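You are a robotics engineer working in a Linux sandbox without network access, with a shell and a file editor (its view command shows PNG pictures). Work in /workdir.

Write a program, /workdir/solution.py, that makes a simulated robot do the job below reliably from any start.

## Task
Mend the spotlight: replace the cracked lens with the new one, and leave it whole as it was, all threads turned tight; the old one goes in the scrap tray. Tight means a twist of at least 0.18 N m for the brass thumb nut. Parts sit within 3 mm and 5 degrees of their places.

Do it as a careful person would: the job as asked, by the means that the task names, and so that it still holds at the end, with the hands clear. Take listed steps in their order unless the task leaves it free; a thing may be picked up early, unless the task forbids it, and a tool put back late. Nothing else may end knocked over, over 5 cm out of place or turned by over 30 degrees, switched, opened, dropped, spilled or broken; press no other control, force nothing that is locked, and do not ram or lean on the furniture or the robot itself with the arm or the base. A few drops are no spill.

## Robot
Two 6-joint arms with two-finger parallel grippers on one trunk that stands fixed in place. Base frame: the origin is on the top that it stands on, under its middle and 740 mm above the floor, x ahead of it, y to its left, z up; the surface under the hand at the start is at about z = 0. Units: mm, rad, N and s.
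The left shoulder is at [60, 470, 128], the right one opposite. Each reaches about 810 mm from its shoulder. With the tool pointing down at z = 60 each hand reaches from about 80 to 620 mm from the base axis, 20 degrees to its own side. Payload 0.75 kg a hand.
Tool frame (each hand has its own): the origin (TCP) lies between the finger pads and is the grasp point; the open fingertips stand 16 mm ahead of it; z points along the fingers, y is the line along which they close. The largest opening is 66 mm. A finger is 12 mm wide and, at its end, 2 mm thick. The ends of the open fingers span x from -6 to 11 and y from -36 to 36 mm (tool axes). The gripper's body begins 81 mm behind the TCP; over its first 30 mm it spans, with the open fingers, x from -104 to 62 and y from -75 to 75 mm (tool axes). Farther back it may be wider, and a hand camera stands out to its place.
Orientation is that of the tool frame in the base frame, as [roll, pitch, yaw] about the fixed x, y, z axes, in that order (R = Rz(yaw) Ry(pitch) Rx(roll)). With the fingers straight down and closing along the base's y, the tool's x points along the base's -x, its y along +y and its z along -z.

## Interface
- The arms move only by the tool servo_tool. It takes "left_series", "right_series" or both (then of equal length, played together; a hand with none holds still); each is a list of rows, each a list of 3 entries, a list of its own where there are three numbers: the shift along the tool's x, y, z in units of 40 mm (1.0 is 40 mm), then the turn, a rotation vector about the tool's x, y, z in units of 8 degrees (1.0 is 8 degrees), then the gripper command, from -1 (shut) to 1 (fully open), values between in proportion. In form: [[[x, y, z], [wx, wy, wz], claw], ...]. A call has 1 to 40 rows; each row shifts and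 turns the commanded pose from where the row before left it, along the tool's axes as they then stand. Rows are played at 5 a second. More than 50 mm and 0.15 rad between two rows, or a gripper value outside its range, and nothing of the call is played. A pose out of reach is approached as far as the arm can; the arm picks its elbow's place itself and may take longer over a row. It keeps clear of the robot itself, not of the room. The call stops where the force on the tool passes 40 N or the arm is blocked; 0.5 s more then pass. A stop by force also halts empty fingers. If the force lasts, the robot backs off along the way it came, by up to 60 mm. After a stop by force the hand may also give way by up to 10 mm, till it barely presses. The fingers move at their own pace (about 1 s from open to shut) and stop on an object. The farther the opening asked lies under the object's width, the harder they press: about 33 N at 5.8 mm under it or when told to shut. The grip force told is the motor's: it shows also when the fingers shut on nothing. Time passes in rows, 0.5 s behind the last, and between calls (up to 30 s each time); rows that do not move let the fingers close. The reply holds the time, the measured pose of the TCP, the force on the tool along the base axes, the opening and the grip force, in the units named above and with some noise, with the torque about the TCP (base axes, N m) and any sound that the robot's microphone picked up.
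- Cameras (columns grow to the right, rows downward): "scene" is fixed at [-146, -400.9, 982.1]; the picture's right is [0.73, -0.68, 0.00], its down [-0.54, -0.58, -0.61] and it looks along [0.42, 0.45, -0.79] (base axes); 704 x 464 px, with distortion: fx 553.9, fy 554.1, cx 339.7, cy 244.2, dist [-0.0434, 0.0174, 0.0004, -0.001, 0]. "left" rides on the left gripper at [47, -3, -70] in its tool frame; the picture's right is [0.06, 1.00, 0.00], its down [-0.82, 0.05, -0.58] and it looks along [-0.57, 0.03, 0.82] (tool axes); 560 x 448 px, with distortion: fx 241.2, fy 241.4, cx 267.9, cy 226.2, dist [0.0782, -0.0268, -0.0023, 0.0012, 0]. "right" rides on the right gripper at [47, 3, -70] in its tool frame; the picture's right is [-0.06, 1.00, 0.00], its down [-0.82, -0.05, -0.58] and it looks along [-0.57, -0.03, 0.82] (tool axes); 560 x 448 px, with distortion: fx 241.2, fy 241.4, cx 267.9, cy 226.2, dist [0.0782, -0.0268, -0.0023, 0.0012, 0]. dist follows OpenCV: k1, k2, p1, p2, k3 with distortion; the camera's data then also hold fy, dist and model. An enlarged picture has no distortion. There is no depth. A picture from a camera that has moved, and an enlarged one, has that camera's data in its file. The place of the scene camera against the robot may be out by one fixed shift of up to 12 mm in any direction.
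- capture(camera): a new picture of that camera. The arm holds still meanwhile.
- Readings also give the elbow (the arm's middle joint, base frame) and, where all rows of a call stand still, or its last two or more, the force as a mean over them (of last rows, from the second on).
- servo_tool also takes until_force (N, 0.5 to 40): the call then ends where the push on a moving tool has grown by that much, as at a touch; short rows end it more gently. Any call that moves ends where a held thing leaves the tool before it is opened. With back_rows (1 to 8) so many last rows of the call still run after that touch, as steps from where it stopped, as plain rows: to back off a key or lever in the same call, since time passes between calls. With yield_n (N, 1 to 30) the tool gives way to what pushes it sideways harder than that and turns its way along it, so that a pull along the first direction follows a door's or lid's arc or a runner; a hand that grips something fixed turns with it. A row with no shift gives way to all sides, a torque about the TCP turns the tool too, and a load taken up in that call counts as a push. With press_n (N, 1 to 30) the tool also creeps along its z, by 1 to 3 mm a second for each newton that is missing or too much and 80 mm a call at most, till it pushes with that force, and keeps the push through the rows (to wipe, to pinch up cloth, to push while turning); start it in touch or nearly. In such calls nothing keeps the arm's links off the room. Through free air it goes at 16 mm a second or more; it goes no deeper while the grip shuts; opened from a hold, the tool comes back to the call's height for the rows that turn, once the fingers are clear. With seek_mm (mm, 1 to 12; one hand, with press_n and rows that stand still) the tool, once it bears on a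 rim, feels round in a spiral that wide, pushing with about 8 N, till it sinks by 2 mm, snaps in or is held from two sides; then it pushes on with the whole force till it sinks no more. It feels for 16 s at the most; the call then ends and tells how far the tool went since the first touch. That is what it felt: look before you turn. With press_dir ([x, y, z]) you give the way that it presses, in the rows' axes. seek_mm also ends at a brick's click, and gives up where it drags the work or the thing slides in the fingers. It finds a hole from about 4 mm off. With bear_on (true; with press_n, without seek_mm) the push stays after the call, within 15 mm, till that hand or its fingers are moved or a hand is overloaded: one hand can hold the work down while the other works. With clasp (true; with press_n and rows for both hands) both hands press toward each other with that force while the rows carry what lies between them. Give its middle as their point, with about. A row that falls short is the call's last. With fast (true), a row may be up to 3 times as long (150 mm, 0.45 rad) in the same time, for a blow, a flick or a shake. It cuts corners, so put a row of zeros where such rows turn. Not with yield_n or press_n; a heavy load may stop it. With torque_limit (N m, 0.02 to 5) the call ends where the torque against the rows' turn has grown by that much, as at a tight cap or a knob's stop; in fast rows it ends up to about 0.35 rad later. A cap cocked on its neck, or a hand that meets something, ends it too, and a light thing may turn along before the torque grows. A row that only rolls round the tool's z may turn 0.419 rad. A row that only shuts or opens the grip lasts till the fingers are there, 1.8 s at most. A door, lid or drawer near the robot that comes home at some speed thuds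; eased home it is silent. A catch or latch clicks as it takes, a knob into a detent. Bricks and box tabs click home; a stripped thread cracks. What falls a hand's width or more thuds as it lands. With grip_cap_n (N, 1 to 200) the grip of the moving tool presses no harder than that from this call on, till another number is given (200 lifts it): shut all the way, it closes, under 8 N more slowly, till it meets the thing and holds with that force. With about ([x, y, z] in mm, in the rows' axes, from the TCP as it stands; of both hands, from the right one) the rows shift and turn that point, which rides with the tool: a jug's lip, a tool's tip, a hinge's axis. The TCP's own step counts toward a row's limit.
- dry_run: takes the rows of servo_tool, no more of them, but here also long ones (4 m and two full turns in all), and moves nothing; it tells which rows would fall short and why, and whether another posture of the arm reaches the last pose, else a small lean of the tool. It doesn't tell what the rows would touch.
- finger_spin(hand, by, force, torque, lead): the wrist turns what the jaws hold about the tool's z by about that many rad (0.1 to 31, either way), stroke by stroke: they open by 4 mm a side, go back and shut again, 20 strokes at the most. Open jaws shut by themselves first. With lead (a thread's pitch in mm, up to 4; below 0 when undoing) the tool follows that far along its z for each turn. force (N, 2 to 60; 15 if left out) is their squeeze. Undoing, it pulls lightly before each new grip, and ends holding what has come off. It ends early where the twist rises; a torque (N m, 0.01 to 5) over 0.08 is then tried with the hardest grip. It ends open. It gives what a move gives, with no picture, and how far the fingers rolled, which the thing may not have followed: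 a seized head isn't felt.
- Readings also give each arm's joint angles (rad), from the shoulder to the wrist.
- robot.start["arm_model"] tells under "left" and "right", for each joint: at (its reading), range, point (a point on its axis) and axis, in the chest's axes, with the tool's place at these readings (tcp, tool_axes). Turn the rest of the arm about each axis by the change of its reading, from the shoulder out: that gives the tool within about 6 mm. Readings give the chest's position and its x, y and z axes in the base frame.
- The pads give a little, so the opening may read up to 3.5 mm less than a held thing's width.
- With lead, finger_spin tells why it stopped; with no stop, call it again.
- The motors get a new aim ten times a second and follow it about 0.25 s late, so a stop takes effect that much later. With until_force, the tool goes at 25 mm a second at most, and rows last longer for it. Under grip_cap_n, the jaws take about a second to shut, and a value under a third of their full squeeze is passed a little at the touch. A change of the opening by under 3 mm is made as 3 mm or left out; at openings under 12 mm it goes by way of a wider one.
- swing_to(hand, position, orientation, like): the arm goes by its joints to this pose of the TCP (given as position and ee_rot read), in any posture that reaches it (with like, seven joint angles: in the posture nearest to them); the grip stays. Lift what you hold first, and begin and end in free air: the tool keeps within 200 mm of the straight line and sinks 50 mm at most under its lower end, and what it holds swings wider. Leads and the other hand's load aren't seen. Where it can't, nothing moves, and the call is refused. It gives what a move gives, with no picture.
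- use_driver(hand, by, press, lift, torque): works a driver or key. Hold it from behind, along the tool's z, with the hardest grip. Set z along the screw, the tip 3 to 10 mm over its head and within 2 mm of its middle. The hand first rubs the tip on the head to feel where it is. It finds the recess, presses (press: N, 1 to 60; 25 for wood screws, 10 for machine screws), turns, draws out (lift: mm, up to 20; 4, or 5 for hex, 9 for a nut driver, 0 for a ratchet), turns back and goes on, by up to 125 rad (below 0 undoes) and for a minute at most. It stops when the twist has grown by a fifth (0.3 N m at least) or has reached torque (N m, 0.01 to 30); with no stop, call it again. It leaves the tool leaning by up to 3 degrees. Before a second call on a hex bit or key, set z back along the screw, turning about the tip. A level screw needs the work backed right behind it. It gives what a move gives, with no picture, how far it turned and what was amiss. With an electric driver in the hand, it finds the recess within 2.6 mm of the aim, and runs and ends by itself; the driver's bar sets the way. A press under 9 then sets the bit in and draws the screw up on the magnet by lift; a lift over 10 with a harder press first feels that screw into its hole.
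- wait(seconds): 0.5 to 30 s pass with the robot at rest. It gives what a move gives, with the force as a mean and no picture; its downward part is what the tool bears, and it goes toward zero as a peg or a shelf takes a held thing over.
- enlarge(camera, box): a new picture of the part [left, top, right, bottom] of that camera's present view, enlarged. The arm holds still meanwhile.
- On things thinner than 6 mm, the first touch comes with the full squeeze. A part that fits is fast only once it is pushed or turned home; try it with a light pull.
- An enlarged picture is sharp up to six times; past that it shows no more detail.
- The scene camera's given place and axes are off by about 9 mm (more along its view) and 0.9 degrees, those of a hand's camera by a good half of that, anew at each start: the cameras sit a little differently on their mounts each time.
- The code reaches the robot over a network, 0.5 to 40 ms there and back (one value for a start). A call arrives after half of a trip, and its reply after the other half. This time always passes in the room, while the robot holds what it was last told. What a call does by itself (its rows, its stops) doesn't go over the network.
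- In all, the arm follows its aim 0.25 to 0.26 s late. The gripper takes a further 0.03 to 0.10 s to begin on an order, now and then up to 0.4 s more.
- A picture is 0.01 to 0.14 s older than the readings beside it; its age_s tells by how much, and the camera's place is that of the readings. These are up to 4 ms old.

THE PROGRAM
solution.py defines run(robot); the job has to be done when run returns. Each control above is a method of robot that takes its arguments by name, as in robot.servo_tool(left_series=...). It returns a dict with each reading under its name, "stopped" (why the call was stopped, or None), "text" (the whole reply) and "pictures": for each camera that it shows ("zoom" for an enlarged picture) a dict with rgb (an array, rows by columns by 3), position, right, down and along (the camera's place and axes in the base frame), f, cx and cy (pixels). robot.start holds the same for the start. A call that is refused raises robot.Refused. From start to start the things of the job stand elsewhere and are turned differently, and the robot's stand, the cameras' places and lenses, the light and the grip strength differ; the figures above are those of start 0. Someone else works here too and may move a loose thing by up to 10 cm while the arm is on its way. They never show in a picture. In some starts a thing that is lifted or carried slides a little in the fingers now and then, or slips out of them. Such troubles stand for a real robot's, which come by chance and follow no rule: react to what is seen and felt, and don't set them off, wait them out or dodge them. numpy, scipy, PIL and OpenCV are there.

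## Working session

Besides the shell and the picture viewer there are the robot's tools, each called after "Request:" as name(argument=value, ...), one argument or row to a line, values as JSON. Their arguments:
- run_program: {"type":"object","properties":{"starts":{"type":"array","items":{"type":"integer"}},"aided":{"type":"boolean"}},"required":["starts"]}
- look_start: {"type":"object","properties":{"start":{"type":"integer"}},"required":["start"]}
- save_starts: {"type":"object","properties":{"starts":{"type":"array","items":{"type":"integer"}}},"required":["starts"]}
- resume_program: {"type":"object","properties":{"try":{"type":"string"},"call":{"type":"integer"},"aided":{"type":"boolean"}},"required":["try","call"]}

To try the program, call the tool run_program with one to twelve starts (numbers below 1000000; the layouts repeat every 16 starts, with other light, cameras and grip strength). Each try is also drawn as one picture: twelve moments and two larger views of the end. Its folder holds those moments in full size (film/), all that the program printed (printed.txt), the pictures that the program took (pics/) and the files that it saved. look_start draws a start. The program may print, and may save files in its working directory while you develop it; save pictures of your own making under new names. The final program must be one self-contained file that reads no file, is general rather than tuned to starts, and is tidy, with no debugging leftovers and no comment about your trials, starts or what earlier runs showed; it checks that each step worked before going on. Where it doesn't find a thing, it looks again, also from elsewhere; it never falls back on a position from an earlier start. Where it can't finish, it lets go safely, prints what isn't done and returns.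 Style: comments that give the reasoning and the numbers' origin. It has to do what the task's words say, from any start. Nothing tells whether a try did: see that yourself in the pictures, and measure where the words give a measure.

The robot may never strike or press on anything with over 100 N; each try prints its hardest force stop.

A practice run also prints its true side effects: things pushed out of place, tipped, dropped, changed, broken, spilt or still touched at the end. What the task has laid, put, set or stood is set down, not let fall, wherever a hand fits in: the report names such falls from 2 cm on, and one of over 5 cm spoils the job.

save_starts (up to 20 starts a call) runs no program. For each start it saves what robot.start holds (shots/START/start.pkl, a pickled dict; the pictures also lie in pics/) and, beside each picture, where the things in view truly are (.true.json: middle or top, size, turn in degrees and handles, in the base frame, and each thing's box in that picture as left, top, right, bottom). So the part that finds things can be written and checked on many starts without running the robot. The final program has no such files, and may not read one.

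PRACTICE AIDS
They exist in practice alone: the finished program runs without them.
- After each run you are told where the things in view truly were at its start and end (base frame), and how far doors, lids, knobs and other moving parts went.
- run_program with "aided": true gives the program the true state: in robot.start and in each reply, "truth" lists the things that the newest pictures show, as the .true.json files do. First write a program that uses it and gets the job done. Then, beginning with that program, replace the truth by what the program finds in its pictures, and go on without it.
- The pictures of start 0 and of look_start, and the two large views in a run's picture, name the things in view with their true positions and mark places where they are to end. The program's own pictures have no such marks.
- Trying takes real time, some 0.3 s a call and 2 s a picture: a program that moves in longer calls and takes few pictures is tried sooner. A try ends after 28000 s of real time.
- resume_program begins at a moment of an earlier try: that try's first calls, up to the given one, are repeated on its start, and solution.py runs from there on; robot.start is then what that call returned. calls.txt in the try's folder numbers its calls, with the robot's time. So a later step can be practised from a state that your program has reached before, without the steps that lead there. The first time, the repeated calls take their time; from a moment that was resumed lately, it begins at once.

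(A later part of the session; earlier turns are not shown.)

```bash
cd /workdir/dev; cat src/f_control.py src/g_room.py src/g_turning.py
```

```text
class Mishap(Exception):
    """A step went wrong and may be tried again."""


class Trouble(Exception):
    """The job can't be finished."""


# The arm's lengths are those of robot.start['arm_model'].
UPPER_ARM, FOREARM, HAND = 306., 300., 200.
REACH = UPPER_ARM + FOREARM - 16    # shoulder to wrist, with some left for corrections
NEAREST = 170.                      # shoulder to wrist, seen from above
WOUND = 2.8                         # rad that the wrist is rolled either way; its stops are at 3.05
OPEN = 66.
SPOT_PIVOT = np.array([0., 0., 150.])


class Arm:
    """One arm. Its readings come from the motors and are off by some mm and degrees, so it learns
    its errors from pictures of the spotlight and of its own fingers. Poses called true include them."""

    # Likely size of the errors: joint zeros, sag (rad per N m), camera mount, spotlight's x, y and yaw.
    PRIOR = np.r_[np.array([.3, 1.5, 1.5, 2.5, 2.5, 2.5]) * DEG, [.004] * 4, six(6., .5), [30, 30, 10 * DEG]]

    def __init__(self, robot, side):
        self.robot, self.side = robot, side
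        self.chain = Chain(robot.start, side)
        self.shoulder = self.chain.forward(self.chain.at)[2][1]
        self.errors, self.spot_guess, self.sightings = np.zeros(19), np.eye(4), []
        self.origin = np.eye(4)
        self.claw, self.load, self.gripped = 1., None, 0.
        self.take(robot.start)
        self.aim = self.read.copy()     # the commanded pose, in the readings' terms
        self.home = self.tool
        self.view = Picture(robot.start['pictures'][side])
        self.told_mount = inv(self.read) @ self.view.pose
        self.table = table_chroma(self.view)
        self.prepare(self.place(self.view))

    # -- readings

    def take(self, reply):
        self.reply = reply
        self.read = self.origin @ frame(Rotation.from_euler('xyz', reply[self.side + '_ee_rot']).as_matrix(),
                                        reply[self.side + '_position'])
        # Joint angles and pose are both rounded; together they are finer than either.
        q = np.array(reply[self.side + '_joint angles'])[JOINTS]
        J = self.chain.jacobian(q)
        JW = J.T / six(.1, .04) ** 2
        self.q = q + np.linalg.solve(JW @ J + np.eye(6) / 6e-4 ** 2, JW @ gap(self.chain.forward(q)[0], self.read))
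        self.width = reply[self.side + '_width']
        self.force, self.moment = (np.array(reply[self.side + k]) for k in ('_wrist_force', '_moment'))

    def slack(self, weights):
        return self.errors[:6] + np.r_[0, self.errors[6:10], 0] * weights

    def tool_at(self, q):
        return self.chain.forward(q + self.slack(self.chain.weights(q)))[0]

    @property
    def tool(self):
        return self.tool_at(self.q)

    @property
    def height(self):
        return self.tool[2, 3]

    @property
    def mount(self):
        return moved(self.told_mount, self.errors[10:16])

    @property
    def spot(self):
        x, y, yaw = self.errors[16:]
        return moved(self.spot_guess, np.array([x, y, 0, 0, 0, yaw]))

    def bearing(self, point):
        """The yaw at which the wrist is unrolled over that point."""
        return np.arctan2(point[1] - self.shoulder[1], point[0] - self.shoulder[0])

    def rolled(self, point, roll):
        return hand_down(*point, self.bearing(point) - roll)

    def posture(self, poses):
        """For tool poses: the wrist, the elbow, the wrist's roll, and the mm left before the arm gets
        to one of its limits. The roll grows as the tool turns clockwise, seen from above."""
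        ahead, across = poses[:, :3, 2], poses[:, :3, 1]
        wrist = poses[:, :3, 3] - HAND * ahead
        length = np.linalg.norm(wrist - self.shoulder, axis=1, keepdims=True)
        out = (wrist - self.shoulder) / length
        up = UP - out * out[:, 2:]
        up /= np.linalg.norm(up, axis=1, keepdims=True) + 1e-9
        run = (length ** 2 + UPPER_ARM ** 2 - FOREARM ** 2) / (2 * length)
        elbow = self.shoulder + run * out + np.sqrt(np.maximum(UPPER_ARM ** 2 - run ** 2, 0)) * up
        hinge = np.cross(wrist - elbow, ahead)
        bend = np.arctan2(np.linalg.norm(hinge, axis=1), ((wrist - elbow) * ahead).sum(1))
        roll = np.arctan2((np.cross(hinge, across) * ahead).sum(1), (hinge * across).sum(1))
        # The wrist bends by 2.2 rad at most. Nearly straight or bent back, it would spin the forearm.
        twist = np.arctan2(np.hypot(hinge[:, 2], (hinge * out).sum(1)), (hinge * np.cross(UP, out)).sum(1))
        leeway = np.min([2.5 * (REACH - length[:, 0]), np.linalg.norm((wrist - self.shoulder)[:, :2], axis=1) - NEAREST,
                         200 * (WOUND + .05 - abs(roll)), 500 * (2.14 - bend), 150 * (bend - .5), 60 * (2 - twist)], 0)
        return wrist, elbow, roll, leeway

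    def roll_at(self, pose):
        return self.posture(pose[None])[2][0]

    def reaches(self, pose):
        return self.posture(pose[None])[3][0] > 0

    # -- calibration

    def learn(self, picture, seen, fit, on_arm):
        """Adds a sighting (the pose seen of the spotlight's or the fingers' pivot) and solves anew."""
        floor = six(.25, (.15, .25, .1)) if on_arm else six(.05, .1)     # what the models leave unexplained
        spread = np.linalg.inv(fit.information + np.diag(six(30., 20.) ** -2)) + np.diag(floor ** 2)
        self.sightings.append((picture.q if on_arm else None, self.chain.weights(picture.q),
                               inv(picture.pose) @ seen, np.linalg.inv(spread)))
        for _ in range(3):
            A = np.diag(self.PRIOR ** -2.)
            b = -A @ self.errors
            for sighting in self.sightings:
                miss, J = self.miss(*sighting[:3])
                weight = sighting[3] / max(1., np.sqrt(miss @ sighting[3] @ miss) / 4)     # outliers count less
                A += J.T @ weight @ J
                b -= J.T @ weight @ miss
            self.errors += np.linalg.solve(A, b)

    def miss(self, q, weights, seen):
        """How far a sighting lies from where it should, and how that changes with the errors."""
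        J = np.zeros((6, 19))
        if q is None:
            tool, expected = np.eye(4), shift(*TIP_PIVOT)
        else:
            q = q + self.slack(weights)
            tool, expected = self.chain.forward(q)[0], self.spot @ shift(*SPOT_PIVOT)
            J[:, :6] = self.chain.jacobian(q, expected[:3, 3])
            J[:, 6:10] = J[:, 1:5] * weights[1:5]
            J[(0, 1, 5), (16, 17, 18)] = -1
        camera, axes = tool @ self.mount, tool[:3, :3]
        J[:3, 10:13] = J[3:, 13:16] = axes
        J[:3, 13:16] = np.cross(axes.T, expected[:3, 3] - camera[:3, 3]).T
        return gap(expected, camera @ seen), J

    def adopt(self, spot):
        """Shifts this arm's world so that the spotlight stands where the other arm has it."""
        motion = spot @ inv(self.spot)
        self.origin, self.chain.chest, self.aim = (motion @ T for T in (self.origin, self.chain.chest, self.aim))
        self.shoulder, self.spot_guess, self.errors[16:] = apply(motion, self.shoulder), spot, 0
        self.take(self.reply)

    def learn_fingers(self):
        """The fingers' edges tie the camera to the tool."""
        picture = self.look(apply(self.tool, finger_edges(self.width)[:, :3]), 45)
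        picture.pose, picture.free[:] = self.mount, 1
        fit = fit_fingers(picture, self.width)
        log('fingers', self.side, fit, gap(shift(*TIP_PIVOT), fit.motion @ shift(*TIP_PIVOT)) * KK)  #D
        keep('fingers', picture, S=fit.motion, width=self.width)  #D
        if fit.score > .8:
            self.learn(picture, fit.motion @ shift(*TIP_PIVOT), fit, False)
        return fit.score > .8

    # -- pictures

    def look(self, points=None, margin=10):
        """A picture of the hand camera, enlarged round the world points if there are any."""
        self.take(self.robot.wait(seconds=.5))      # the picture is older than the readings
        if points is not None:
            box = self.view.box(apply(self.view.pose @ inv(self.tool @ self.mount), points), margin)
            return self.prepare(self.place(Picture(self.robot.enlarge(camera=self.side, box=box)['pictures']['zoom'])))
        picture = self.prepare(self.place(Picture(self.robot.capture(camera=self.side)['pictures'][self.side])))
        if self.load:
            picture.hide(apply(self.tool @ self.load.held, self.load.outline))
        return picture

    def place(self, picture):
        picture.q = self.q if picture.q is None else picture.q
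        picture.tool = self.tool_at(picture.q)
        picture.pose = picture.tool @ self.mount
        return picture

    def prepare(self, picture):
        finger_mask(picture, self.width)
        picture.tint = chroma(picture) - self.table
        return picture

    # -- motion

    def play(self, aims, step=25., turn=.12, **options):
        """Sends the command straight through the aims, step mm or turn rad a row at most.
        False if one of the options ended the call."""
        steps = [self.aim]
        for aim in aims:
            way = gap(steps[-1], aim)
            count = int(np.ceil(max(1, np.linalg.norm(way[:3]) / step, np.linalg.norm(way[3:]) / turn)))
            for _ in range(count):
                steps.append(moved(steps[-1], way / count))
        return all(self.send(steps[first:first + 40], options) for first in range(1, len(steps), 40))

    def send(self, aims, options):
        steps = [inv(a) @ b for a, b in zip([self.aim] + aims, aims)]
        rows = [[(step[:3, 3] / 40).tolist(), (rotvec(step[:3, :3]) / (8 * DEG)).tolist(), self.claw] for step in steps]
        self.take(self.robot.servo_tool(**{self.side + '_series': rows}, **options))
        # After a stop, and also after a row that has fallen short, the robot goes on from where it has got to.
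        stopped, short = self.reply['stopped'], 'out of reach' in self.reply['text']
        self.aim = self.read.copy() if stopped or short else aims[-1]
        if self.load and self.width < max(self.gripped - 7, self.gripped / 2):
            part, self.load = self.load, None
            part.lose(self.tool @ part.held)
            raise Mishap(f'the {part.name} has left the fingers')
        if stopped and not options:
            raise Mishap(f'a move was stopped: {stopped}')
        if short and np.linalg.norm(gap(aims[-1], self.read) / six(10., 5.)) > 1:
            raise Mishap(f"the {self.side} arm can't get there")
        return not stopped

    def go(self, poses, step=25.):
        """Moves through true poses; friction leaves it a few mm off the last."""
        aims, q = [], self.q
        for pose in poses:
            q = self.chain.inverse(pose, q)
            if q is None:
                raise Mishap('a pose is out of reach')
            aims.append(self.chain.forward(q - self.slack(self.chain.weights(q)))[0])
        self.play(aims, step)
        # The command itself is never told. Friction pulls now this way, now that, so on average the
        # arm comes to rest on it.
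        self.aim = moved(self.aim, .2 * gap(self.aim, self.read))

    def nudge(self, way, step=4., **options):
        """Shifts the command by a world shift, and a turn if there is one."""
        return self.play([moved(self.aim, np.r_[way, np.zeros(6 - len(way))])], step, **options)

    def glide(self, pose, stages=(.5, .65, 1.)):
        """Goes ahead to a true pose in stages, each making up for most of what it is off to the side.
        Joints that stick follow small corrections only while they are on the move anyway."""
        for share in stages:
            way = gap(self.tool, pose)
            ahead = pose[:3, 2] * (way[:3] @ pose[:3, 2])
            self.nudge(np.r_[share * ahead + .8 * (way[:3] - ahead), .7 * way[3:]], 5.)
        return gap(self.tool, pose)

    def sink(self, floor, step=2.5):
        """Goes on down till the tool bears on something; False if it gets to floor without that."""
        stalled = 0.
        while self.height > floor:
            before = self.height
            self.nudge(-step * UP)
            stalled = max(0., stalled + step - 1.5 * (before - self.height))
            log('      sink', self.tool[:3, 3], round(stalled, 1), self.force)  #D
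            # Friction alone reads up to about 5 N; each mm of stall presses with some 3 N.
            if self.force[2] > 20 or stalled > (1.5 if self.force[2] > 9 else 4 if self.force[2] > 5 else 8):
                return True
        return False

    def rise(self, height, step=8.):
        self.nudge(max(0., height - self.height) * UP, step)

    def roll(self, angle, way=(0, 0, 0), turn=.4, **options):
        """Rolls about the tool's z, clockwise from above if positive, while shifting by way."""
        return self.play([shift(*np.multiply(way, k / 2)) @ self.aim @ upright(0, 0, 0, angle * k / 2)
                          for k in (1, 2)], 25., turn, **options)

    def grip(self, width, **options):
        self.claw = float(np.clip(2 * width / OPEN - 1, -1, 1))
        self.play([self.aim], **options)


# ---------------------------------------------------------------- free space

MARGIN = 25.        # mm kept from things where there is room: a moving arm is up to 15 mm off its way
NEVER = 100.        # the cost of what can't be done


def hand_spheres(width):
    """Spheres that make up a hand with that opening: x, y, z in the tool frame, the radius, and how high
    the middle has to stay over the table."""
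    fingers = [(x, side * (width / 2 + y), z, r) for side in SIDES for x, y, z, r in
               ((3, 2, 12, 5), (1, 5, -4, 9), (-1, 10, -25, 14), (-3, 14, -50, 19), (-3, 18, -70, 20))]
    rail = [(x, y, -98, 17) for x in (-18, 5, 28) for y in (-58, -29, 0, 29, 58)]
    cameras = [(-50, 0, -106, 25), (-80, 0, -106, 25), (-80, 0, -135, 25), (46, 0, -75, 17), (46, 0, -97, 17)]
    spheres = np.array(fingers + rail + cameras + [(0, 0, z, 38) for z in (-135, -170, -HAND)], float)
    return np.c_[spheres, spheres[:, 3] + 3 + .07 * (12 - spheres[:, 2])]       # 4 degrees of doubt


def load_spheres(part, held, height=15.):
    """Points on the outline of a held part, as spheres of no size."""
    points = apply(held, part.outline[::4])
    return np.c_[points, np.tile((0, height), (len(points), 1))]


def placed(spheres, poses):
    return poses[:, None, :3, 3] + spheres[:, :3] @ poses[:, :3, :3].transpose(0, 2, 1)


class Room:
    """How high things stand on the top. A line of sight that ends on the bare table is free all
    the way; what no picture has shown to be free counts as taken."""

    CELL, FAR = 5., 70.
    TALL = 290.     # nothing on the top is higher than the leaflet's stand

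    def __init__(self):
        self.cells = grid(np.arange(-100, 760, self.CELL), np.arange(-680, 620, self.CELL))
        self.forget()

    def forget(self):
        self.heights = np.full(self.cells.shape[:2], self.TALL)

    def carve(self, picture, doubt=1):
        """doubt: the pixels by which the camera's pose may be off."""
        table = ndimage.binary_closing(is_table(picture), iterations=2)       # specks and scratches
        table = ndimage.binary_erosion(table & (picture.free > 0), iterations=doubt + 1)
        for z in (0, 10, 20, 32, 46, 62, 80, 100, 120, 140, 165, 190, 215, 240, 265):
            open_to = self.heights > z
            points = self.cells[open_to] + z * UP
            free = picture.shows(points) & picture.sample(table, points)
            self.heights[open_to] = np.where(free, z, self.heights[open_to])

    def covered(self, pose, half_x, half_y):
        x, y, _ = np.moveaxis(apply(inv(pose), self.cells + pose[2, 3] * UP), -1, 0)
        return (abs(x) < half_x) & (abs(y) < half_y)

    def lift_out(self, part):
        """Takes a loose part, with the low shadow that it leaves in the pictures, out of the map."""
        near = self.covered(part.pose, *(part.size[:2] / 2 + 20))
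        self.heights[near & (self.heights < part.size[2] + 30)] = 0
        self.heights[self.covered(part.pose, *(part.size[:2] / 2 + 8))] = 0

    def clear_under(self, part):
        """Where a part has come to lie, nothing else is higher."""
        outline = apply(part.pose, part.outline)
        hull = cv2.convexHull(np.transpose(self.index(outline)[1::-1]).astype(np.int32))
        under = ndimage.binary_dilation(cv2.fillConvexPoly(np.zeros(self.heights.shape, np.uint8), hull, 1), iterations=2)
        self.heights[under] = np.minimum(self.heights[under], max(0, outline[:, 2].min() - 3))

    def index(self, points):
        cells = np.round((points - self.cells[0, 0]) / self.CELL).astype(int)
        return tuple(np.moveaxis(np.clip(cells, 0, np.array(self.cells.shape[:2] + (79,)) - 1), -1, 0))

    def furnish(self, things):
        """Works out each point's distance to the map and to things, a list of (part, pose)."""
        heights = self.heights.copy()
        for part, pose in things:
            if part.stands(pose):
                heights[self.covered(pose, *(part.size[:2] / 2 + 8))] = 0     # its model is better than the map
        heights = ndimage.grey_opening(heights, 3)      # what is this thin is only a gap between the views
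        for part, pose in things:
            near, sky = np.linalg.norm((self.cells - pose[:3, 3])[..., :2], axis=2) < 110, 1e5
            tops = sky * (1 - first_hit([(part.solids, pose)], pose[:3, 3] + sky * UP, self.cells[near]))
            heights[near] = np.maximum(heights[near], np.round(tops, 1))
            points = apply(pose, part.outline)
            np.maximum.at(heights, self.index(points)[:2], points[:, 2])
        self.level = heights
        flat = np.stack([cv2.distanceTransform((heights <= max(z - self.CELL / 2, 0)).astype(np.uint8), cv2.DIST_L2, 5)
                         for z in np.arange(79) * self.CELL], -1)
        flat = (np.minimum(flat, self.FAR / self.CELL) * self.CELL) ** 2
        squares = flat.copy()
        for k in range(1, int(self.FAR / self.CELL)):
            np.minimum(squares[..., k:], flat[..., :-k] + (k * self.CELL) ** 2, out=squares[..., k:])
        self.distance = np.sqrt(squares) - np.maximum(0, heights[..., None] - np.arange(79) * self.CELL)

    def in_sight(self, eye, cells):
        """Which of the marked cells the map has bare and in view from there."""
        cells = cells.copy()
        for z in np.arange(0, min(eye[2], self.TALL), 8):
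            points = self.cells[cells]
            cells[cells] = self.distance[self.index(points + (eye - points) * z / eye[2])] > 6
        return cells

    def clearance(self, arm, poses, spheres):
        """For each tool pose, the least distance of the hand and the forearm to anything. It falls
        below zero inside things, and also where the pose gets too low or out of reach."""
        poses = np.asarray(poses)
        points = placed(spheres, poses)
        hand = (self.distance[self.index(points)] - spheres[:, 3]).min(1)
        wrist, elbow, _, leeway = arm.posture(poses)
        forearm = self.distance[self.index(np.linspace(wrist, elbow, 10, axis=1)[:, 1:7])].min(1) - 35
        # As dry_run tells, the arm keeps its hand 100 mm off the lowest 100 mm of its first joint's axis.
        off_axis = points - arm.shoulder * (1, 1, 0) - np.clip(points[..., 2:], 0, 100) * UP
        base = (np.linalg.norm(off_axis, axis=2) - spheres[:, 3] - 100)[:, spheres[:, 3] > 0].min(1)
        over_table = MARGIN + 8 * (points[..., 2] - spheres[:, 4]).min(1)
        return np.min([hand, forearm, base, MARGIN + leeway, over_table], axis=0)

    def route(self, arm, goal, spheres):
        """Tool poses to the goal, and the clearance of each, the present pose first.

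        A way runs through three corners (x, y, z, roll, lean). Its cost is its length, each mm counting
        more the farther it comes within the margin of anything. The plain ways, straight or up, across
        and down, are tried first; if the best is tight, the best few are varied at random, ever less.
        """
        def state_of(pose):
            level, roll = rot(-lean_of(pose)) @ pose[:3, :3], arm.roll_at(pose)
            turn = wrap(arm.bearing(pose[:3, 3]) - np.arctan2(-level[0, 1], level[1, 1]) - roll)
            return np.r_[pose[:3, 3], roll + turn, lean_of(pose)[:2]]

        a, b = state_of(arm.tool), state_of(goal)
        sweep = np.array([1, 1, 1, 100, 200, 200])      # mm that the hand's corners go for a unit of each
        low = np.min([a, b, (-np.inf, -np.inf, np.inf, -WOUND, -.25, -.25)], axis=0)
        high = np.max([a, b, (np.inf, np.inf, 370, WOUND, .25, .25)], axis=0)

        def spread(corners, count):
            """Poses at equal steps along each way, and the ways' lengths."""
            ways = np.array([[a, *way, b] for way in corners])
            runs = np.cumsum(np.linalg.norm(np.diff(ways, axis=1, prepend=ways[:, :1]) * sweep, axis=2) + 1e-6, axis=1)
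            states = np.vstack([np.array([np.interp(np.linspace(0, run[-1], count), run, c) for c in way.T]).T
                                for way, run in zip(ways, runs)])
            bearing = np.arctan2(states[:, 1] - arm.shoulder[1], states[:, 0] - arm.shoulder[0])
            turn = (Rotation.from_rotvec(np.pad(states[:, 4:], ((0, 0), (0, 1))))
                    * Rotation.from_rotvec((bearing - states[:, 3])[:, None] * UP))
            poses = np.tile(np.eye(4), (len(states), 1, 1))
            poses[:, :3, :3], poses[:, :3, 3] = turn.as_matrix() @ hand_down(0, 0, 0)[:3, :3], states[:, :3]
            return poses, runs[:, -1]

        def cost(corners):
            poses, lengths = spread(corners, 36)
            tight = np.maximum(0, MARGIN - self.clearance(arm, poses, spheres)).reshape(-1, 36)
            return lengths * (1 + .1 * (tight ** 2).mean(1)), tight.max(1)

        corners = np.array([np.linspace(a, b, 5)[1:4]] * 25)
        corners[1:, 0], corners[1:, 2] = a, b
        corners[1:, :, 2] = np.maximum(corners[1:, :, 2], np.linspace(low[2], high[2], 24)[:, None])
        corners[1::2, 1, 4:] = 0
        costs, tight = cost(corners)
        ends = max(0, MARGIN - self.clearance(arm, [arm.tool, goal], spheres).min())
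        chance = np.random.default_rng(0)
        for width in np.geomspace(90, 8, 16) if tight[costs.argmin()] > ends + 4 else ():
            best = np.argsort(costs)[:10]
            changes = (chance.normal(size=(80, 3, 6)) * (chance.random((80, 3, 1)) < .5)
                       + chance.normal(size=(80, 1, 6)) * (chance.random((80, 1, 1)) < .4))
            varied = np.clip(np.repeat(corners[best], 8, 0) + changes * width * (1, 1, .7, .01, 1e-3, 1e-3), low, high)
            corners, costs, tight = (np.concatenate([old[best], new])
                                     for old, new in zip((corners, costs, tight), (varied, *cost(varied))))
        best = corners[[costs.argmin()]]
        poses = spread(best, int(spread(best, 2)[1][0] / 11.5) + 2)[0]
        return poses, self.clearance(arm, poses, spheres)


# ---------------------------------------------------------------- turning a fallen part upright

PAD = shift(3, 0, 11)       # the middle of the pads' ends in the tool frame


def opening_for(width, spare=20):
    return min(OPEN, width + spare)


def standoff(part, hold):
    """How far back from a hold the fingertips are 14 mm short of the part."""
    points = apply(inv(hold), part.outline)
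    return 17.5 + 14 - points[abs(points[:, 0]) < 20, 2].min()


def strain(tools, taking=False):
    """How awkward tool poses are: about 1 for a lean of 45 degrees, and over NEVER where the hand gets too near
    the table. When it takes something its camera, which is turned 35 degrees toward -x, should look down."""
    spheres = hand_spheres(OPEN)
    low = (placed(spheres, tools)[..., 2] < spheres[:, 4]).any(1)
    lean, view = (np.degrees(np.arccos(np.clip(-tools[:, 2, :3] @ axis, -1, 1))) for axis in (UP, (-.57, 0, .82)))
    return NEVER * (low | (lean > 65)) + (lean / 45) ** 2 + taking * (view / 75) ** 2


class Turning:
    """The ways to hold a part, as tool poses in its frame. The hand's body lets it lean by 44 degrees one way
    and 53 the other, so a part that lies on its back is set down on its edge in between."""

    def __init__(self, part):
        self.rests = np.array([rest @ turned(z=turn) for rest in part.rests for turn in (0, 180)])
        ways = []
        for rank, (pinch, width) in enumerate(part.pinches):
            spheres = hand_spheres(opening_for(width))
            for turn, angle, flip in itertools.product((0, 180), range(0, 360, 10), (0, 180)):
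                hold = turned(z=turn) @ pinch @ turned(y=angle) @ turned(z=flip) @ inv(PAD)
                if (cdist(apply(hold, spheres[:, :3]), part.outline).min(1) > spheres[:, 3] - 1.5).all():
                    ways.append((hold, width, rank))
        self.holds, self.widths, ranks = map(np.array, zip(*ways))
        laying, taking = (np.array([strain(rest @ self.holds, flag) for rest in self.rests]) for flag in (False, True))
        # From each rest the cheapest way to upright is worked out backward. A new grip counts 3.
        self.left_to_do = np.where(self.rests[:, 2, 2] > .99, 0, NEVER)
        for _ in range(4):
            self.after = (laying + self.left_to_do[:, None]).min(0) + .15 * ranks
            self.left_to_do = np.minimum(self.left_to_do, 3 + (taking + self.after).min(1))
        self.next_hold = self.holds[(taking + self.after).argmin(1)]
```

```bash
cd /workdir/dev; sed -n 1,260p src/h_job.py
```

```text
# ---------------------------------------------------------------- looking round

SIDE_VIEWS = (0., 2.1, -2.1)    # rolls of the wrist that have its camera look all round
SURE = .7                       # a match this good needs no second look


def blobs_of(marks):
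    labels, count = ndimage.label(ndimage.binary_closing(ndimage.binary_opening(marks, np.ones((2, 2))), iterations=2))
    return [labels == k + 1 for k in range(count)]


def corners_of(half_x, half_y):
    return np.array(list(itertools.product((-half_x, half_x), (-half_y, half_y), (0,))))


class Bench:
    """What is where, and how the hands get there."""

    def __init__(self, robot):
        self.robot, self.room = robot, Room()
        self.right, self.left = Arm(robot, 'right'), Arm(robot, 'left')
        self.body = Part('spotlight', BODY, (85, 169, 200), oblong(42.5, 75), DECK_Z)
        self.trunk = Part('trunk', TRUNK, (104, 104, 390), disc(52), 35)
        self.tray = Part('scrap tray', TRAY, (120, 150, 30), oblong(60, 75), 30, is_red)
        # The fingertips are 17.5 mm ahead of the TCP. They end 5 mm above a nut's foot, 4 mm above the
        # lens's seat, 5 mm below the retainer's plate and half way down the shade's short flaps.
        # The tipped poses are the faces of each part's convex hull.
        across, through = turned(z=90), turned(x=90)
        self.old_lens, self.new_lens = (
            Part(name, LENS, (52, 52, 18), disc(26), 18, width=52, grip_z=27.5, seat=shift(z=DECK_Z),
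                 depth=SEAT_TOP - DECK_Z, tipped=[turned(y=turn) for turn in turns],
                 pinches=[(shift(z=z), 52) for z in (12, 6)])
            for name, turns in (('cracked lens', [90]), ('new lens', [90, 180])))      # scrap may lie on its back
        self.new_lens.seated = False
        self.retainer = Part('retainer', RETAINER, (56, 146, 23), oblong(27.75, 73.1, 21), 23, width=55.5,
                             grip_z=30.5, grip_yaw=np.pi / 2, seat=shift(z=DECK_Z), depth=STUD_TOP - DECK_Z,
                             tipped=[turned(y=90), turned(x=90), turned(x=180)],
                             pinches=[(shift(0, 0, 19.5) @ across, 55.5), (shift(0, 57, 11.5) @ across, 55.5)]
                             + [(shift(x, 57, 11.5) @ through, 23) for x in (-13, 13)])
        self.shade = Part('shade', SHADE, (76, 146, 53), oblong(27.9, 73.1, 22), 4, width=56, grip_z=31,
                          grip_yaw=0., seat=shift(z=SHADE_Z), depth=STUD_TOP - SHADE_Z,
                          tipped=[turned(y=78.2), turned(x=132.6), turned(x=180)],
                          pinches=[(shift(z=20), 56), (shift(0, 52, 3) @ across, 56)]
                          + [(shift(x, 57, 2) @ through, 4) for x in (-15, 15)])
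        self.nuts = [Part(name, NUT, (26, 26, 17), disc(13), 17, width=26, grip_z=22.5,
                          seat=shift(0, side * STUD_Y, NUT_Z), depth=STUD_TOP - THREAD_TOP,
                          tipped=[turned(y=50), turned(y=90), turned(y=180)],
                          pinches=[(shift(z=z), 26) for z in (11.5, 14, 6.5)] + [(shift(z=8.5) @ through, 17)])
                     for name, side in (('right nut', -1), ('left nut', 1))]
        self.parts = [self.old_lens, self.new_lens, self.retainer, self.shade, *self.nuts]
        self.found = False

    @property
    def spot(self):
        return self.right.spot

    def stack(self, spot, without=None):
        """The spotlight as it is put together just now."""
        return [(BODY, spot)] + [(part.solids, spot @ part.seat) for part in self.parts
                                 if part.seated and part is not without]

    def known(self):
        """Each thing whose place is known, with its pose."""
        things = [(self.trunk, np.eye(4))]
        things += [(part, part.pose) for part in self.parts + [self.tray] if part.pose is not None]
        if self.found:
            things += [(self.body, self.spot)] + [(part, self.spot @ part.seat) for part in self.parts if part.seated]
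        return things

    def furnish(self, without=()):
        self.room.furnish([(part, pose) for part, pose in self.known() if part not in without])

    def spheres(self, arm):
        hand = hand_spheres(arm.width)
        return np.vstack([hand, load_spheres(arm.load, arm.load.held)]) if arm.load else hand

    def travel(self, arm, goal):
        other = self.left if arm is self.right else self.right
        if np.linalg.norm(gap(other.tool, other.home)[:3]) > 60 and goal is not arm.home:
            self.travel(other, other.home)
        self.furnish()
        now, higher = self.room.clearance(arm, [arm.tool, raised(arm.tool, 30)], self.spheres(arm))
        if now < min(10, higher - 5):       # out of a tight spot before it starts to turn
            log('  rise first', round(now), round(higher))  #D
            arm.rise(arm.height + 30)
        poses, clear = self.room.route(arm, goal, self.spheres(arm))
        log('  travel', arm.side, arm.tool[:3, 3], '->', goal[:3, 3], 'roll', round(arm.roll_at(goal), 2), 'n', len(poses), 'top', round(max(p[2, 3] for p in poses)), 'min', round(clear.min()), np.round(clear[::2]).astype(int).tolist())  #D
        if clear[-1] < 0 or clear.min() < min(5, clear[0] - 3, clear[-1] - 3):
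            raise Mishap(f'the {arm.side} hand has no free way')
        # Where it is tight the arm goes slowly, so as not to cut corners.
        arm.go([pose for i, pose in enumerate(poses[1:], 1)
                if clear[max(0, i - 2):i + 3].min() < 16 or (len(poses) - i) % 2])

    def view_from(self, arm, place, z, turn=0.):
        """Takes the hand to height z, as nearly over a place as reach and obstacles allow."""
        self.furnish()
        bearing, far = arm.bearing(place), np.linalg.norm(place[:2] - arm.shoulder[:2])
        out = np.array([np.cos(bearing), np.sin(bearing)])
        # Kept short of the place, the camera has to face it more squarely.
        choices = [(back + up, arm.rolled((*(arm.shoulder[:2] + (max(far, 200) - back) * out), z + up),
                                          turn * np.interp(back, (40, 120), (1, .35))))
                   for back in range(0, 400, 20) for up in (0, 30, 60, 90)]
        clear = self.room.clearance(arm, [pose for _, pose in choices], self.spheres(arm))
        costs = [cost + NEVER * 100 * (not arm.reaches(pose)) for cost, pose in choices]
        best = np.argmin(costs + 30 * np.maximum(0, MARGIN - clear))
        if clear[best] > 5 and arm.reaches(choices[best][1]):
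            self.travel(arm, choices[best][1])

    def scene(self):
        picture = Picture(self.robot.capture(camera='scene')['pictures']['scene'])
        picture.tint = chroma(picture) - table_chroma(picture)
        return self.align(picture) if self.found else picture

    def align(self, picture):
        """Sets a camera's pose right by the spotlight."""
        pivot = apply(self.spot, SPOT_PIVOT)
        fit = fit_things(picture, self.stack(self.spot), pivot, six(3., .3), span=30)
        log('scene', fit, apply(fit.motion, pivot) - pivot)  #D
        keep('scene', picture, things=self.stack(fit.motion @ self.spot))  #D
        if fit.score > .35:
            picture.pose = inv(fit.motion) @ picture.pose
        return picture

    def tour(self, arm):
        """Places from which an arm's camera covers all that the arm can reach."""
        return [np.array([x, y * np.sign(arm.shoulder[1]), 0.])
                for x, y in ((250, 300), (230, 480), (450, 400), (450, 150), (330, -80), (160, 0), (120, 220))]

    def hunt(self, arm, hints, z, recognise):
        """Looks over each hinted place, then all over the top, till recognise(picture) gives something."""
        for place, turn in [(hint, turn) for hint in hints for turn in (0., 1.5)] + [(at, 0.) for at in self.tour(arm)]:
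            self.view_from(arm, place, z, turn)
            found = recognise(arm.look())
            if found is not None:
                return found
        return None

    # -- the spotlight

    def nut_pairs(self, picture):
        """Poses of the spotlight that two bright nut heads, the studs' distance apart, speak for."""
        head = Part('nut', NUT, (26, 26, 17), disc(13), 17, is_bright)
        heads = [found for found in outline_search(picture, head, NUT_Z, (300, -50), 400) if found[0] > .5]
        pairs = []
        for (first, a), (second, b) in itertools.combinations(heads, 2):
            way = b[:2, 3] - a[:2, 3]
            if abs(np.linalg.norm(way) - 2 * STUD_Y) < 18:
                pairs.append((min(first, second),
                              upright(*(a[:2, 3] + way / 2), 0, wrap(np.arctan2(-way[0], way[1]), np.pi))))
        return [pose for _, pose in best_of(pairs, 4)], [pose for _, pose in heads]

    def recognise_spotlight(self, picture):
        # The leaflet shows nuts too; only the real thing has all its edges in the right places.
        for pose in self.nut_pairs(picture)[0]:
            fit = fit_things(picture, self.stack(pose), apply(pose, SPOT_PIVOT), six(10., 5.), WIDE[1:])
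            log('candidate', pose[:2, 3], fit)  #D
            if fit.score > .45:
                return picture, fit.motion @ pose, fit
        return None

    def sight(self, arm, rough=False):
        """Measures the spotlight from where the hand is, and learns the arm's errors from that."""
        seen = arm.spot
        if rough:       # an arm that doesn't know its errors yet may have it 10 degrees (45 px) off
            seen = fit_things(arm.look(), self.stack(seen), apply(seen, SPOT_PIVOT), six(15., 5.), WIDE[1:],
                              span=45).motion @ seen
        picture = arm.look(apply(seen, corners_of(42, 78) + [[DECK_Z * UP], [200 * UP]]).reshape(-1, 3), 12)
        fit = fit_things(picture, self.stack(seen), apply(seen, SPOT_PIVOT), six(5., 3.) if rough else six(3., 1.5),
                         WIDE[2:] if rough else NARROW, span=15)
        seen = fit.motion @ seen
        log('sight', arm.side, fit, gap(arm.spot @ shift(*SPOT_PIVOT), seen @ shift(*SPOT_PIVOT)) * KK)  #D
        keep('sight', picture, things=self.stack(seen))  #D
        if fit.score > .45:
            arm.learn(picture, seen @ shift(*SPOT_PIVOT), fit, True)
        return fit.score > .45

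    def calibrate(self, arm):
        """Sightings with the wrist rolled far apart tell the joints' errors from the camera's.
        Gives the pictures that it took on the way."""
        own_side = np.sign(arm.shoulder[1])
        for x, y in ((-90, 200), (-160, 90), (60, 250), (-100, 380)):       # the fingers show best over bare table
            self.view_from(arm, apply(self.spot, (x, y * own_side, 0)), 270)
            if arm.learn_fingers():
                break
        else:
            raise Trouble(f"the {arm.side} hand's camera doesn't show the fingers")
        pictures, good = [arm.view, arm.look()], 0
        for y, z, turn in ((0, 270, 0.), (-30, 260, 1.), (20, 250, -1.2), (-55, 240, -2.6), (45, 235, 2.2), (0, 290, -.4)):
            self.view_from(arm, apply(arm.spot, (0, y, 0)), z, turn)
            good += self.sight(arm, rough=good < 3)
            pictures.append(arm.look())
        log('errors', arm.errors[:6] / DEG, arm.errors[6:10] * 1e3, arm.errors[10:16] * KK, arm.spot[:2, 3], yaw_of(arm.spot) / DEG)  #D
        if good < 3:
            raise Trouble(f"the {arm.side} hand's camera doesn't get a clear view of the spotlight")
        arm.adopt(self.spot)
        return [arm.place(picture) for picture in pictures]

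    def find_spotlight(self, scene):
        arm = self.right
        self.room.carve(scene, doubt=8)
        self.room.carve(arm.view, doubt=12)
        found = self.recognise_spotlight(arm.view)
        if found is None:
            hints = self.nut_pairs(scene)[0][:1] + self.nut_pairs(arm.view)[1][:2]
            found = self.hunt(arm, [pose[:2, 3] for pose in hints], 290, self.recognise_spotlight)
        if found is None:
            raise Trouble('the spotlight is nowhere to be seen')
        picture, seen, fit = found
        arm.spot_guess = upright(*apply(seen, SPOT_PIVOT)[:2], 0, yaw_of(seen))
        arm.learn(picture, seen @ shift(*SPOT_PIVOT), fit, True)
        self.found = True

    def survey(self):
        """Finds the spotlight, the tray and the new lens, and maps what else stands about."""
        arm, scene = self.right, self.scene()
        if not self.found:
            self.find_spotlight(scene)
        pictures = self.calibrate(arm)
        pictures += [self.align(scene), self.scene()]
        self.room.forget()
        for picture in pictures:
            self.room.carve(picture)
        for part in (self.tray, self.new_lens):
            finds = [found for picture in pictures for found in outline_search(picture, part, 0, (300, -50), 450)[:1]]
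            score, part.pose = max(finds, key=lambda found: found[0], default=(0, None))
            log('survey', part.name, round(score, 2), None if part.pose is None else part.pose[:2, 3])  #D
            if score < .8 and part is self.tray:
                self.find_tray()
            elif score < .8:
                part.lose(part.pose)
                self.search(part)
            self.room.lift_out(part)

    # -- loose things

    def in_tray(self, points):
        return self.tray.face(*apply(inv(self.tray.pose), points).T[:2])

    def sits(self, part, pose, high):
        """Whether a pose is that of the part's seat, or up to so many mm above it."""
        off = gap(self.spot @ part.seat, pose)
        return (np.hypot(*off[:2]) < 3 and -4 < off[2] < high and tilt_of(pose) < 5
                and (part.round or abs(wrap(off[5], np.pi)) < 5 * DEG))

    def find_tray(self):
        """Looks whether the tray is where it was, and finds it if it isn't."""
        def recognise(picture):
            self.room.carve(picture, doubt=2)
            for score, pose in outline_search(picture, self.tray, 0, arm.tool[:2, 3], 330)[:1]:
                in_view = picture.shows(apply(pose, grid(np.linspace(-60, 60, 9), np.linspace(-75, 75, 9), 30)))
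                log('  tray', round(score, 2), round(in_view.mean(), 2), pose[:2, 3])  #D
                if score > .58 * max(in_view.mean(), .5):
                    return pose
            return None

        arm = self.right
        pose = self.hunt(arm, [] if self.tray.pose is None else [self.tray.pose[:2, 3]], 180, recognise)
        if pose is None:
```

```bash
cd /workdir/dev; sed -n 261,505p src/h_job.py
```

```text
            raise Trouble('the scrap tray is nowhere to be seen')
        self.tray.pose = pose

    def judge(self, picture, part, pose, others):
        """A part's pose as it was fitted, turned over if need be; None if its colour is that of something else.
        A nut's head looks the same both ways up, and only its foot tells. So does a lens's outline, but only
        its top has rings, and the cracked one is brown."""
        if part.solids is NUT:
            inside = picture.within(apply(pose, part.outline))
            if is_brass(picture)[inside].sum() <= .09 * inside.sum():       # in the worst glare it is a sixth
                return None
            ways = [pose, pose @ shift(z=23) @ turned(y=180)]       # the head stays where it is
            fits = [fit_things(picture, [(NUT, way)], part.centre(way), six(2., 2.), WIDE[2:], others) for way in ways]
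            log('  judge', fits)  #D
            # The foot's edges are brass on brass and faint, so it also counts how many edges are explained.
            # The head's edges alone come to a score of 0.5.
            same, other = (fit.score * fit.count ** .85 for fit in fits)
            return fits[1].motion @ ways[1] if other > same and fits[1].score > .55 else pose
        eye, over = apply(inv(pose), picture.pose[:3, 3]) - 9 * UP, shift(z=18) @ turned(y=180)
        if part.solids is not LENS or abs(eye[2]) < .5 * np.linalg.norm(eye):
            return pose
        face = pose if eye[2] > 0 else pose @ over

        def colour(z, r):
            return np.log(np.median(picture.sample(picture.smooth, apply(face, around(0, 0, z, r, .7)[:, :3])), 0) + 3)

        # The rings make the brightness ripple by 10 %; the brown glass has 35 % less blue than the rim.
        glass = np.array([colour(16, r) for r in np.arange(5, 18, .25)])
        ripple = np.std(glass[:, 1] - ndimage.gaussian_filter1d(glass[:, 1], 4, mode='nearest'))
        _, green, blue = glass.mean(0) - colour(18, 24)
        log('  judge', round(ripple, 3), round(blue - green, 2))  #D
        if (blue - green < -.22) != (part is self.old_lens):
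            return None
        return pose if part is self.old_lens else face if ripple > .015 else face @ over

    def identify(self, picture, part, guesses, span, sigma):
        """The pose of a part that a close picture shows within span mm of one of the guesses, as (score, pose).
        The list that it gives is empty if none is good enough."""
        others = [(other.solids, pose) for other, pose in self.known()]
        for other, pose in self.known():
            if other.solids is part.solids:
                picture.hide(apply(pose, other.outline))

        def edges_of(pose):
            return distinct(picture, edges_in_view(picture, [(part.solids, pose)], others))

        eye, slid, found = picture.pose[:3, 3], [], []
        for guess in guesses:
            centre = part.centre(guess)
            motion, votes = slide_search(picture, edges_of(guess), int(span * picture.f[0] / np.linalg.norm(centre - eye)))
            way = picture.on_level(picture.project(apply(motion, centre)), centre[2])[0] - centre
            slid.append((votes, shift(*way) @ guess))
        evidence = picture.free * (np.where(is_yellow(picture), 1, is_glare(picture) - 1) if part.solids is NUT
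                                   else np.where(is_object(picture), 1, -1))
        info = []  #D
        for _, guess in best_of(slid, 16 + len(slid) // 50):
            seen = guess
            for reaches in (WIDE, WIDE[2:]):
                fit = fit_edges(picture, lambda motion: edges_of(motion @ seen), part.centre(seen), sigma, reaches)
                seen = fit.motion @ seen
            # A wrong way up may match as well, but then it floats or is sunk into what it lies on.
            off = np.r_[part.bottom(seen) - part.bottom(guess), np.linalg.norm(gap(guess, seen)[3:5])]
            inside, outside = colour_misfit(picture, part, seen, others, evidence)      # the rim alone makes a tenth
            found.append((fit.score * min(1, fit.count / 45) - .01 * ((off / sigma[2:4]) ** 2).sum()
                          - .6 * max(0, inside - .12) - .4 * outside, seen))
            info.append((round(float(found[-1][0]), 2), fit.count, round(tilt_of(guess)), np.round([*off * (1, 57.3), inside, outside], 1).tolist()))  #D
        score, seen = best_of(found, 1)[0]  #D
        log('  identify', part.name, len(guesses), sorted(info)[::-1][:4], part.centre(seen), round(tilt_of(seen)))  #D
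        keep('identify ' + part.name, picture, things=[(part.solids, seen)], others=others, guesses=guesses, span=span, sigma=sigma)  #D
        for score, seen in best_of(found, 3):
            seen = self.judge(picture, part, seen, others) if score > (.4 if part.solids is NUT else .5) else None
            if seen is not None:
                return [(score, seen)]
        return []

    def patches(self, picture, part):
        """The patches of a picture that may be a missing part, each as the points of the table that it hides."""
        cells = self.room.cells

        def marked(image):
            return picture.shows(cells) & picture.sample(image, cells)

        def hidden_by(things):
            return ndimage.binary_dilation(np.any([marked(picture.within(apply(pose, other.outline)))
                                                   for other, pose in self.known() if other in things], axis=0)
                                           | np.zeros(cells.shape[:2], bool))

        self.furnish(without=[self.tray])
        objects, known = marked(is_object(picture)), hidden_by(self.parts + [self.body, self.trunk])
        if part.solids is NUT:      # the leaflet shows brass too, but with paper round it
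            brass = marked(ndimage.binary_dilation(is_brass(picture), iterations=2)) & ~hidden_by(self.nuts)
            blobs = [blob for blob in blobs_of(brass) if (objects & ~known)[
                ndimage.binary_dilation(blob, iterations=4) & ~ndimage.binary_dilation(blob)].mean() < .6]
        else:
            blobs = blobs_of(objects & ~known)
        # Where it touches something else, the map or the part's outline may set it apart.
        blobs += blobs_of(objects & self.room.in_sight(picture.pose[:3, 3], objects))
        area = np.prod(np.sort(part.size)[1:]) / Room.CELL ** 2
        patches = [cells[blob] for blob in blobs if .12 * area < blob.sum() < (10 if part.solids is NUT else 6) * area]
        for score, pose in outline_search(picture, part, 0, picture.pose[:2, 3], 350)[:3] if part.solids is not NUT else ():
            patch = picture.on_level(picture.project(apply(pose, part.outline)), 0)
            if score > .6 and not known[self.room.index(patch.mean(0))[:2]]:
                patches.append(patch)
        apart = cdist(*[np.reshape([patch.mean(0) for patch in patches], (-1, 3))] * 2)
        return [patch for k, patch in enumerate(patches) if (apart[k, :k] > part.radius).all()]

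    def footing(self, picture, part, patch):
        """The point that a part would lie on if it were that patch. A nut may lie on the shade."""
        pixel = picture.project(patch.mean(0))
        high = picture.on_level(pixel, NUT_Z + 8)[0]
        if part.solids is NUT and oblong(32, 77)(*apply(inv(self.spot), high)[:2]):
            return high - 8 * UP
        low = picture.on_level(pixel, part.size[2] / 2)[0]
        return np.r_[low[:2], TRAY_FLOOR * self.in_tray(low)]

    def examine(self, arm, picture, part, patch):
        """A close look at a patch: [(score, pose)] if it is the part, whichever way up."""
        eye, footing = picture.pose[:3, 3], self.footing(picture, part, patch)

        def behind(poses):
            """Shifts each pose so that the part hides the patch."""
            corners = np.array([part.corners(pose) for pose in poses]) - eye
            scale = -eye[2] / np.minimum(corners[..., 2:], -20)
            ways = (patch.mean(0) - eye - (corners * scale).mean(1)) / scale.mean(1)
            return [shift(*way[:2]) @ pose for way, pose in zip(ways, poses)]

        close = arm.look(footing + part.size[2] / 2 * UP + (1.3 * part.radius + 12) * np.r_[np.eye(3), -np.eye(3)], 5)
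        found = self.identify(close, part, behind(raised(part.lies(), footing[2])), .4 * part.radius + 6,
                              six((4, 4, 2.5), (3, 3, 6)))
        if not found or found[0][0] < SURE:
            found += self.identify(close, part, behind(raised(part.leans(), footing[2] + 4)), .7 * part.radius + 6,
                                   six(7., 8.))
        return found

    def look_at(self, arm, place, turn):
        """A picture that has a place between the open fingers, taken with the wrist rolled by about turn."""
        self.furnish()
        ways = np.array(list(itertools.product(np.arange(-9, 10) * .3, (50, 100, 160, 230, 320), (0, 40, 80))))
        poses = np.array([arm.rolled((*place[:2], 220 + place[2] / 4 + up), roll) @ shift(x=short)
                          for roll, short, up in ways])
        clear = self.room.clearance(arm, poses, hand_spheres(OPEN))
        costs = abs(ways - (turn, 0, 0)) @ (80, 1, 1) + 30 * np.maximum(0, MARGIN - clear)
        try:
            self.travel(arm, poses[costs.argmin()])
        except Mishap as mishap:
            print(f'Looking from where the hand is: {mishap}.')
        arm.grip(OPEN)
        picture = arm.look()
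        self.room.carve(picture, doubt=2)
        return picture

    def comb(self, arm, part, hints):
        """Looks at each hinted place from three sides, then all over the top, and follows up what it sees
        on the way. Gives the part's pose, or None."""
        places, visited = hints + self.tour(arm), []
        while places:
            place, found, leads = places.pop(0), [], []
            if any(np.linalg.norm(place - other) < 40 for other in visited):
                continue
            visited.append(place)
            for turn in SIDE_VIEWS:
                picture = self.look_at(arm, place, turn)
                for patch in self.patches(picture, part):
                    footing = self.footing(picture, part, patch)
                    if np.linalg.norm(footing - place) < 60 + part.radius:
                        found += self.examine(arm, picture, part, patch)
                    elif np.linalg.norm(footing[:2] - arm.shoulder[:2]) < REACH + 100:
                        leads.append(footing)
                log('  comb', arm.side, place, turn, [round(float(s), 2) for s, _ in found], np.round(leads).tolist())  #D
                if found and best_of(found, 1)[0][0] > SURE:
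                    break
            if found:
                return best_of(found, 1)[0][1]
            hints = hints + leads       # the nearest come first, and a hint counts as three times as near
            places = sorted(places + leads, key=lambda other: np.linalg.norm(other - visited[0]) / (
                3 if any(other is hint for hint in hints) else 1))
        return None

    def on_spotlight(self, part):
        """The pose of a part that lies in its seat, has caught above it or lies beside it, or None."""
        arm, found = self.right, []
        for turn, askew in ((0., 24), (1.4, 88)):
            self.view_from(arm, self.spot[:3, 3], 255, turn)
            picture = arm.look(apply(self.spot, corners_of(55, 90) + [[DECK_Z * UP], [190 * UP]]).reshape(-1, 3))
            self.align(picture)
            if part.round:      # in or on its seat; the empty seat's own rings score up to 0.6
                guesses = [raised(self.spot @ part.seat, height) for height in (0, 3, 6)]
                found += [find for find in self.identify(picture, part, guesses, 7, six(4., 6.)) if find[0] > .65]
                if found:
                    break
            # The rings and straight edges that belong there must not be taken for the part's.
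            for edge in edges_in_view(picture, self.stack(self.spot)):
                picture.hide(edge[:3] + np.outer((-2.5, 2.5), edge[3:]))
            if self.old_lens.seated or self.new_lens.seated:
                picture.hide(apply(self.spot, around(0, 0, DECK_Z + 16, 22, 5)[:, :3]))
            picture.free = cv2.erode(picture.free, np.ones((5, 5)))
            if part.round:
                guesses = [raised(part.seat, part.depth), *raised(part.lies(), SEAT_TOP), *raised(part.rests, DECK_Z)]
            else:
                # It lies flat, or has one end up on a stud, or hangs on both with one side down.
                lifts = ((0, 0, 0), (1, 0, 0), (.5, 12, 0), (.7, 24, 0), (.5, 0, 17), (1, 0, 34), (.8, 10, 20),
                         (.8, -10, 20))
                guesses = [raised(part.seat, share * part.depth) @ turned(z=yaw) @ turned(side * x, side * y)
                           for yaw in range(-askew, askew + 1, 8) for share, x, y in lifts
                           for side in (SIDES if x or y else (1,))]
            found += self.identify(picture, part, self.spot @ guesses, 75 if part.round else 30, six(6., 6.))
            if not found and not part.round:
                # Or it hangs over the edge, hooked on one stud.
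                guesses = [shift(0, side * STUD_Y, z) @ turned(z=yaw) @ turned(x=side * tilt) @ turned(y=cant)
                           for side in SIDES for z in (105, 120, 135) for yaw in range(-80, 81, 10)
                           for tilt in (-15, -30, -45) for cant in (-15, 0, 15)]
                found += self.identify(picture, part, self.spot @ guesses, 45, six(8., 8.))
            if found and best_of(found, 1)[0][0] > SURE:
                break
        return best_of(found, 1)[0][1] if found else None

    def nearest_arms(self, point):
        """The arms that have learnt their errors, the one nearest to a point first."""
        return sorted((arm for arm in (self.right, self.left) if arm.sightings),
                      key=lambda arm: np.linalg.norm((point - arm.shoulder)[:2]))

    def search(self, part):
        """Finds a part that has gone missing."""
        last = self.spot if part.last is None else part.last
        hints = [] if part.last is None else [last[:3, 3] * (1, 1, 0)]
        if last[2, 3] > 100 and np.linalg.norm((last - self.spot)[:2, 3]) < 150:
            if part.solids is NUT:
                hints = [min(((self.spot @ nut.seat)[:3, 3] for nut in self.nuts),
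                             key=lambda stud: np.linalg.norm(stud - last[:3, 3]))] + hints
            else:
                part.pose = self.on_spotlight(part)
        if part.pose is None:
            scene = self.scene()
            hints += [self.footing(scene, part, patch) for patch in self.patches(scene, part)]
            poses = (self.comb(arm, part, hints) for arm in self.nearest_arms(last[:3, 3]))
            part.pose = next((pose for pose in poses if pose is not None), None)
        if part.pose is None:
            raise Trouble(f'the {part.name} is nowhere to be seen')
        if not part.round:      # most likely it has the same end forward
            part.pose = min((part.pose @ turned(z=turn) for turn in (0, 180)),
                            key=lambda pose: np.linalg.norm(gap(last, pose)[3:]))
        if self.sits(part, part.pose, 9 if part in self.nuts else 4):      # a nut may rest on top of the thread
            part.pose, part.seated = None, True
        else:
            self.room.clear_under(part)
```

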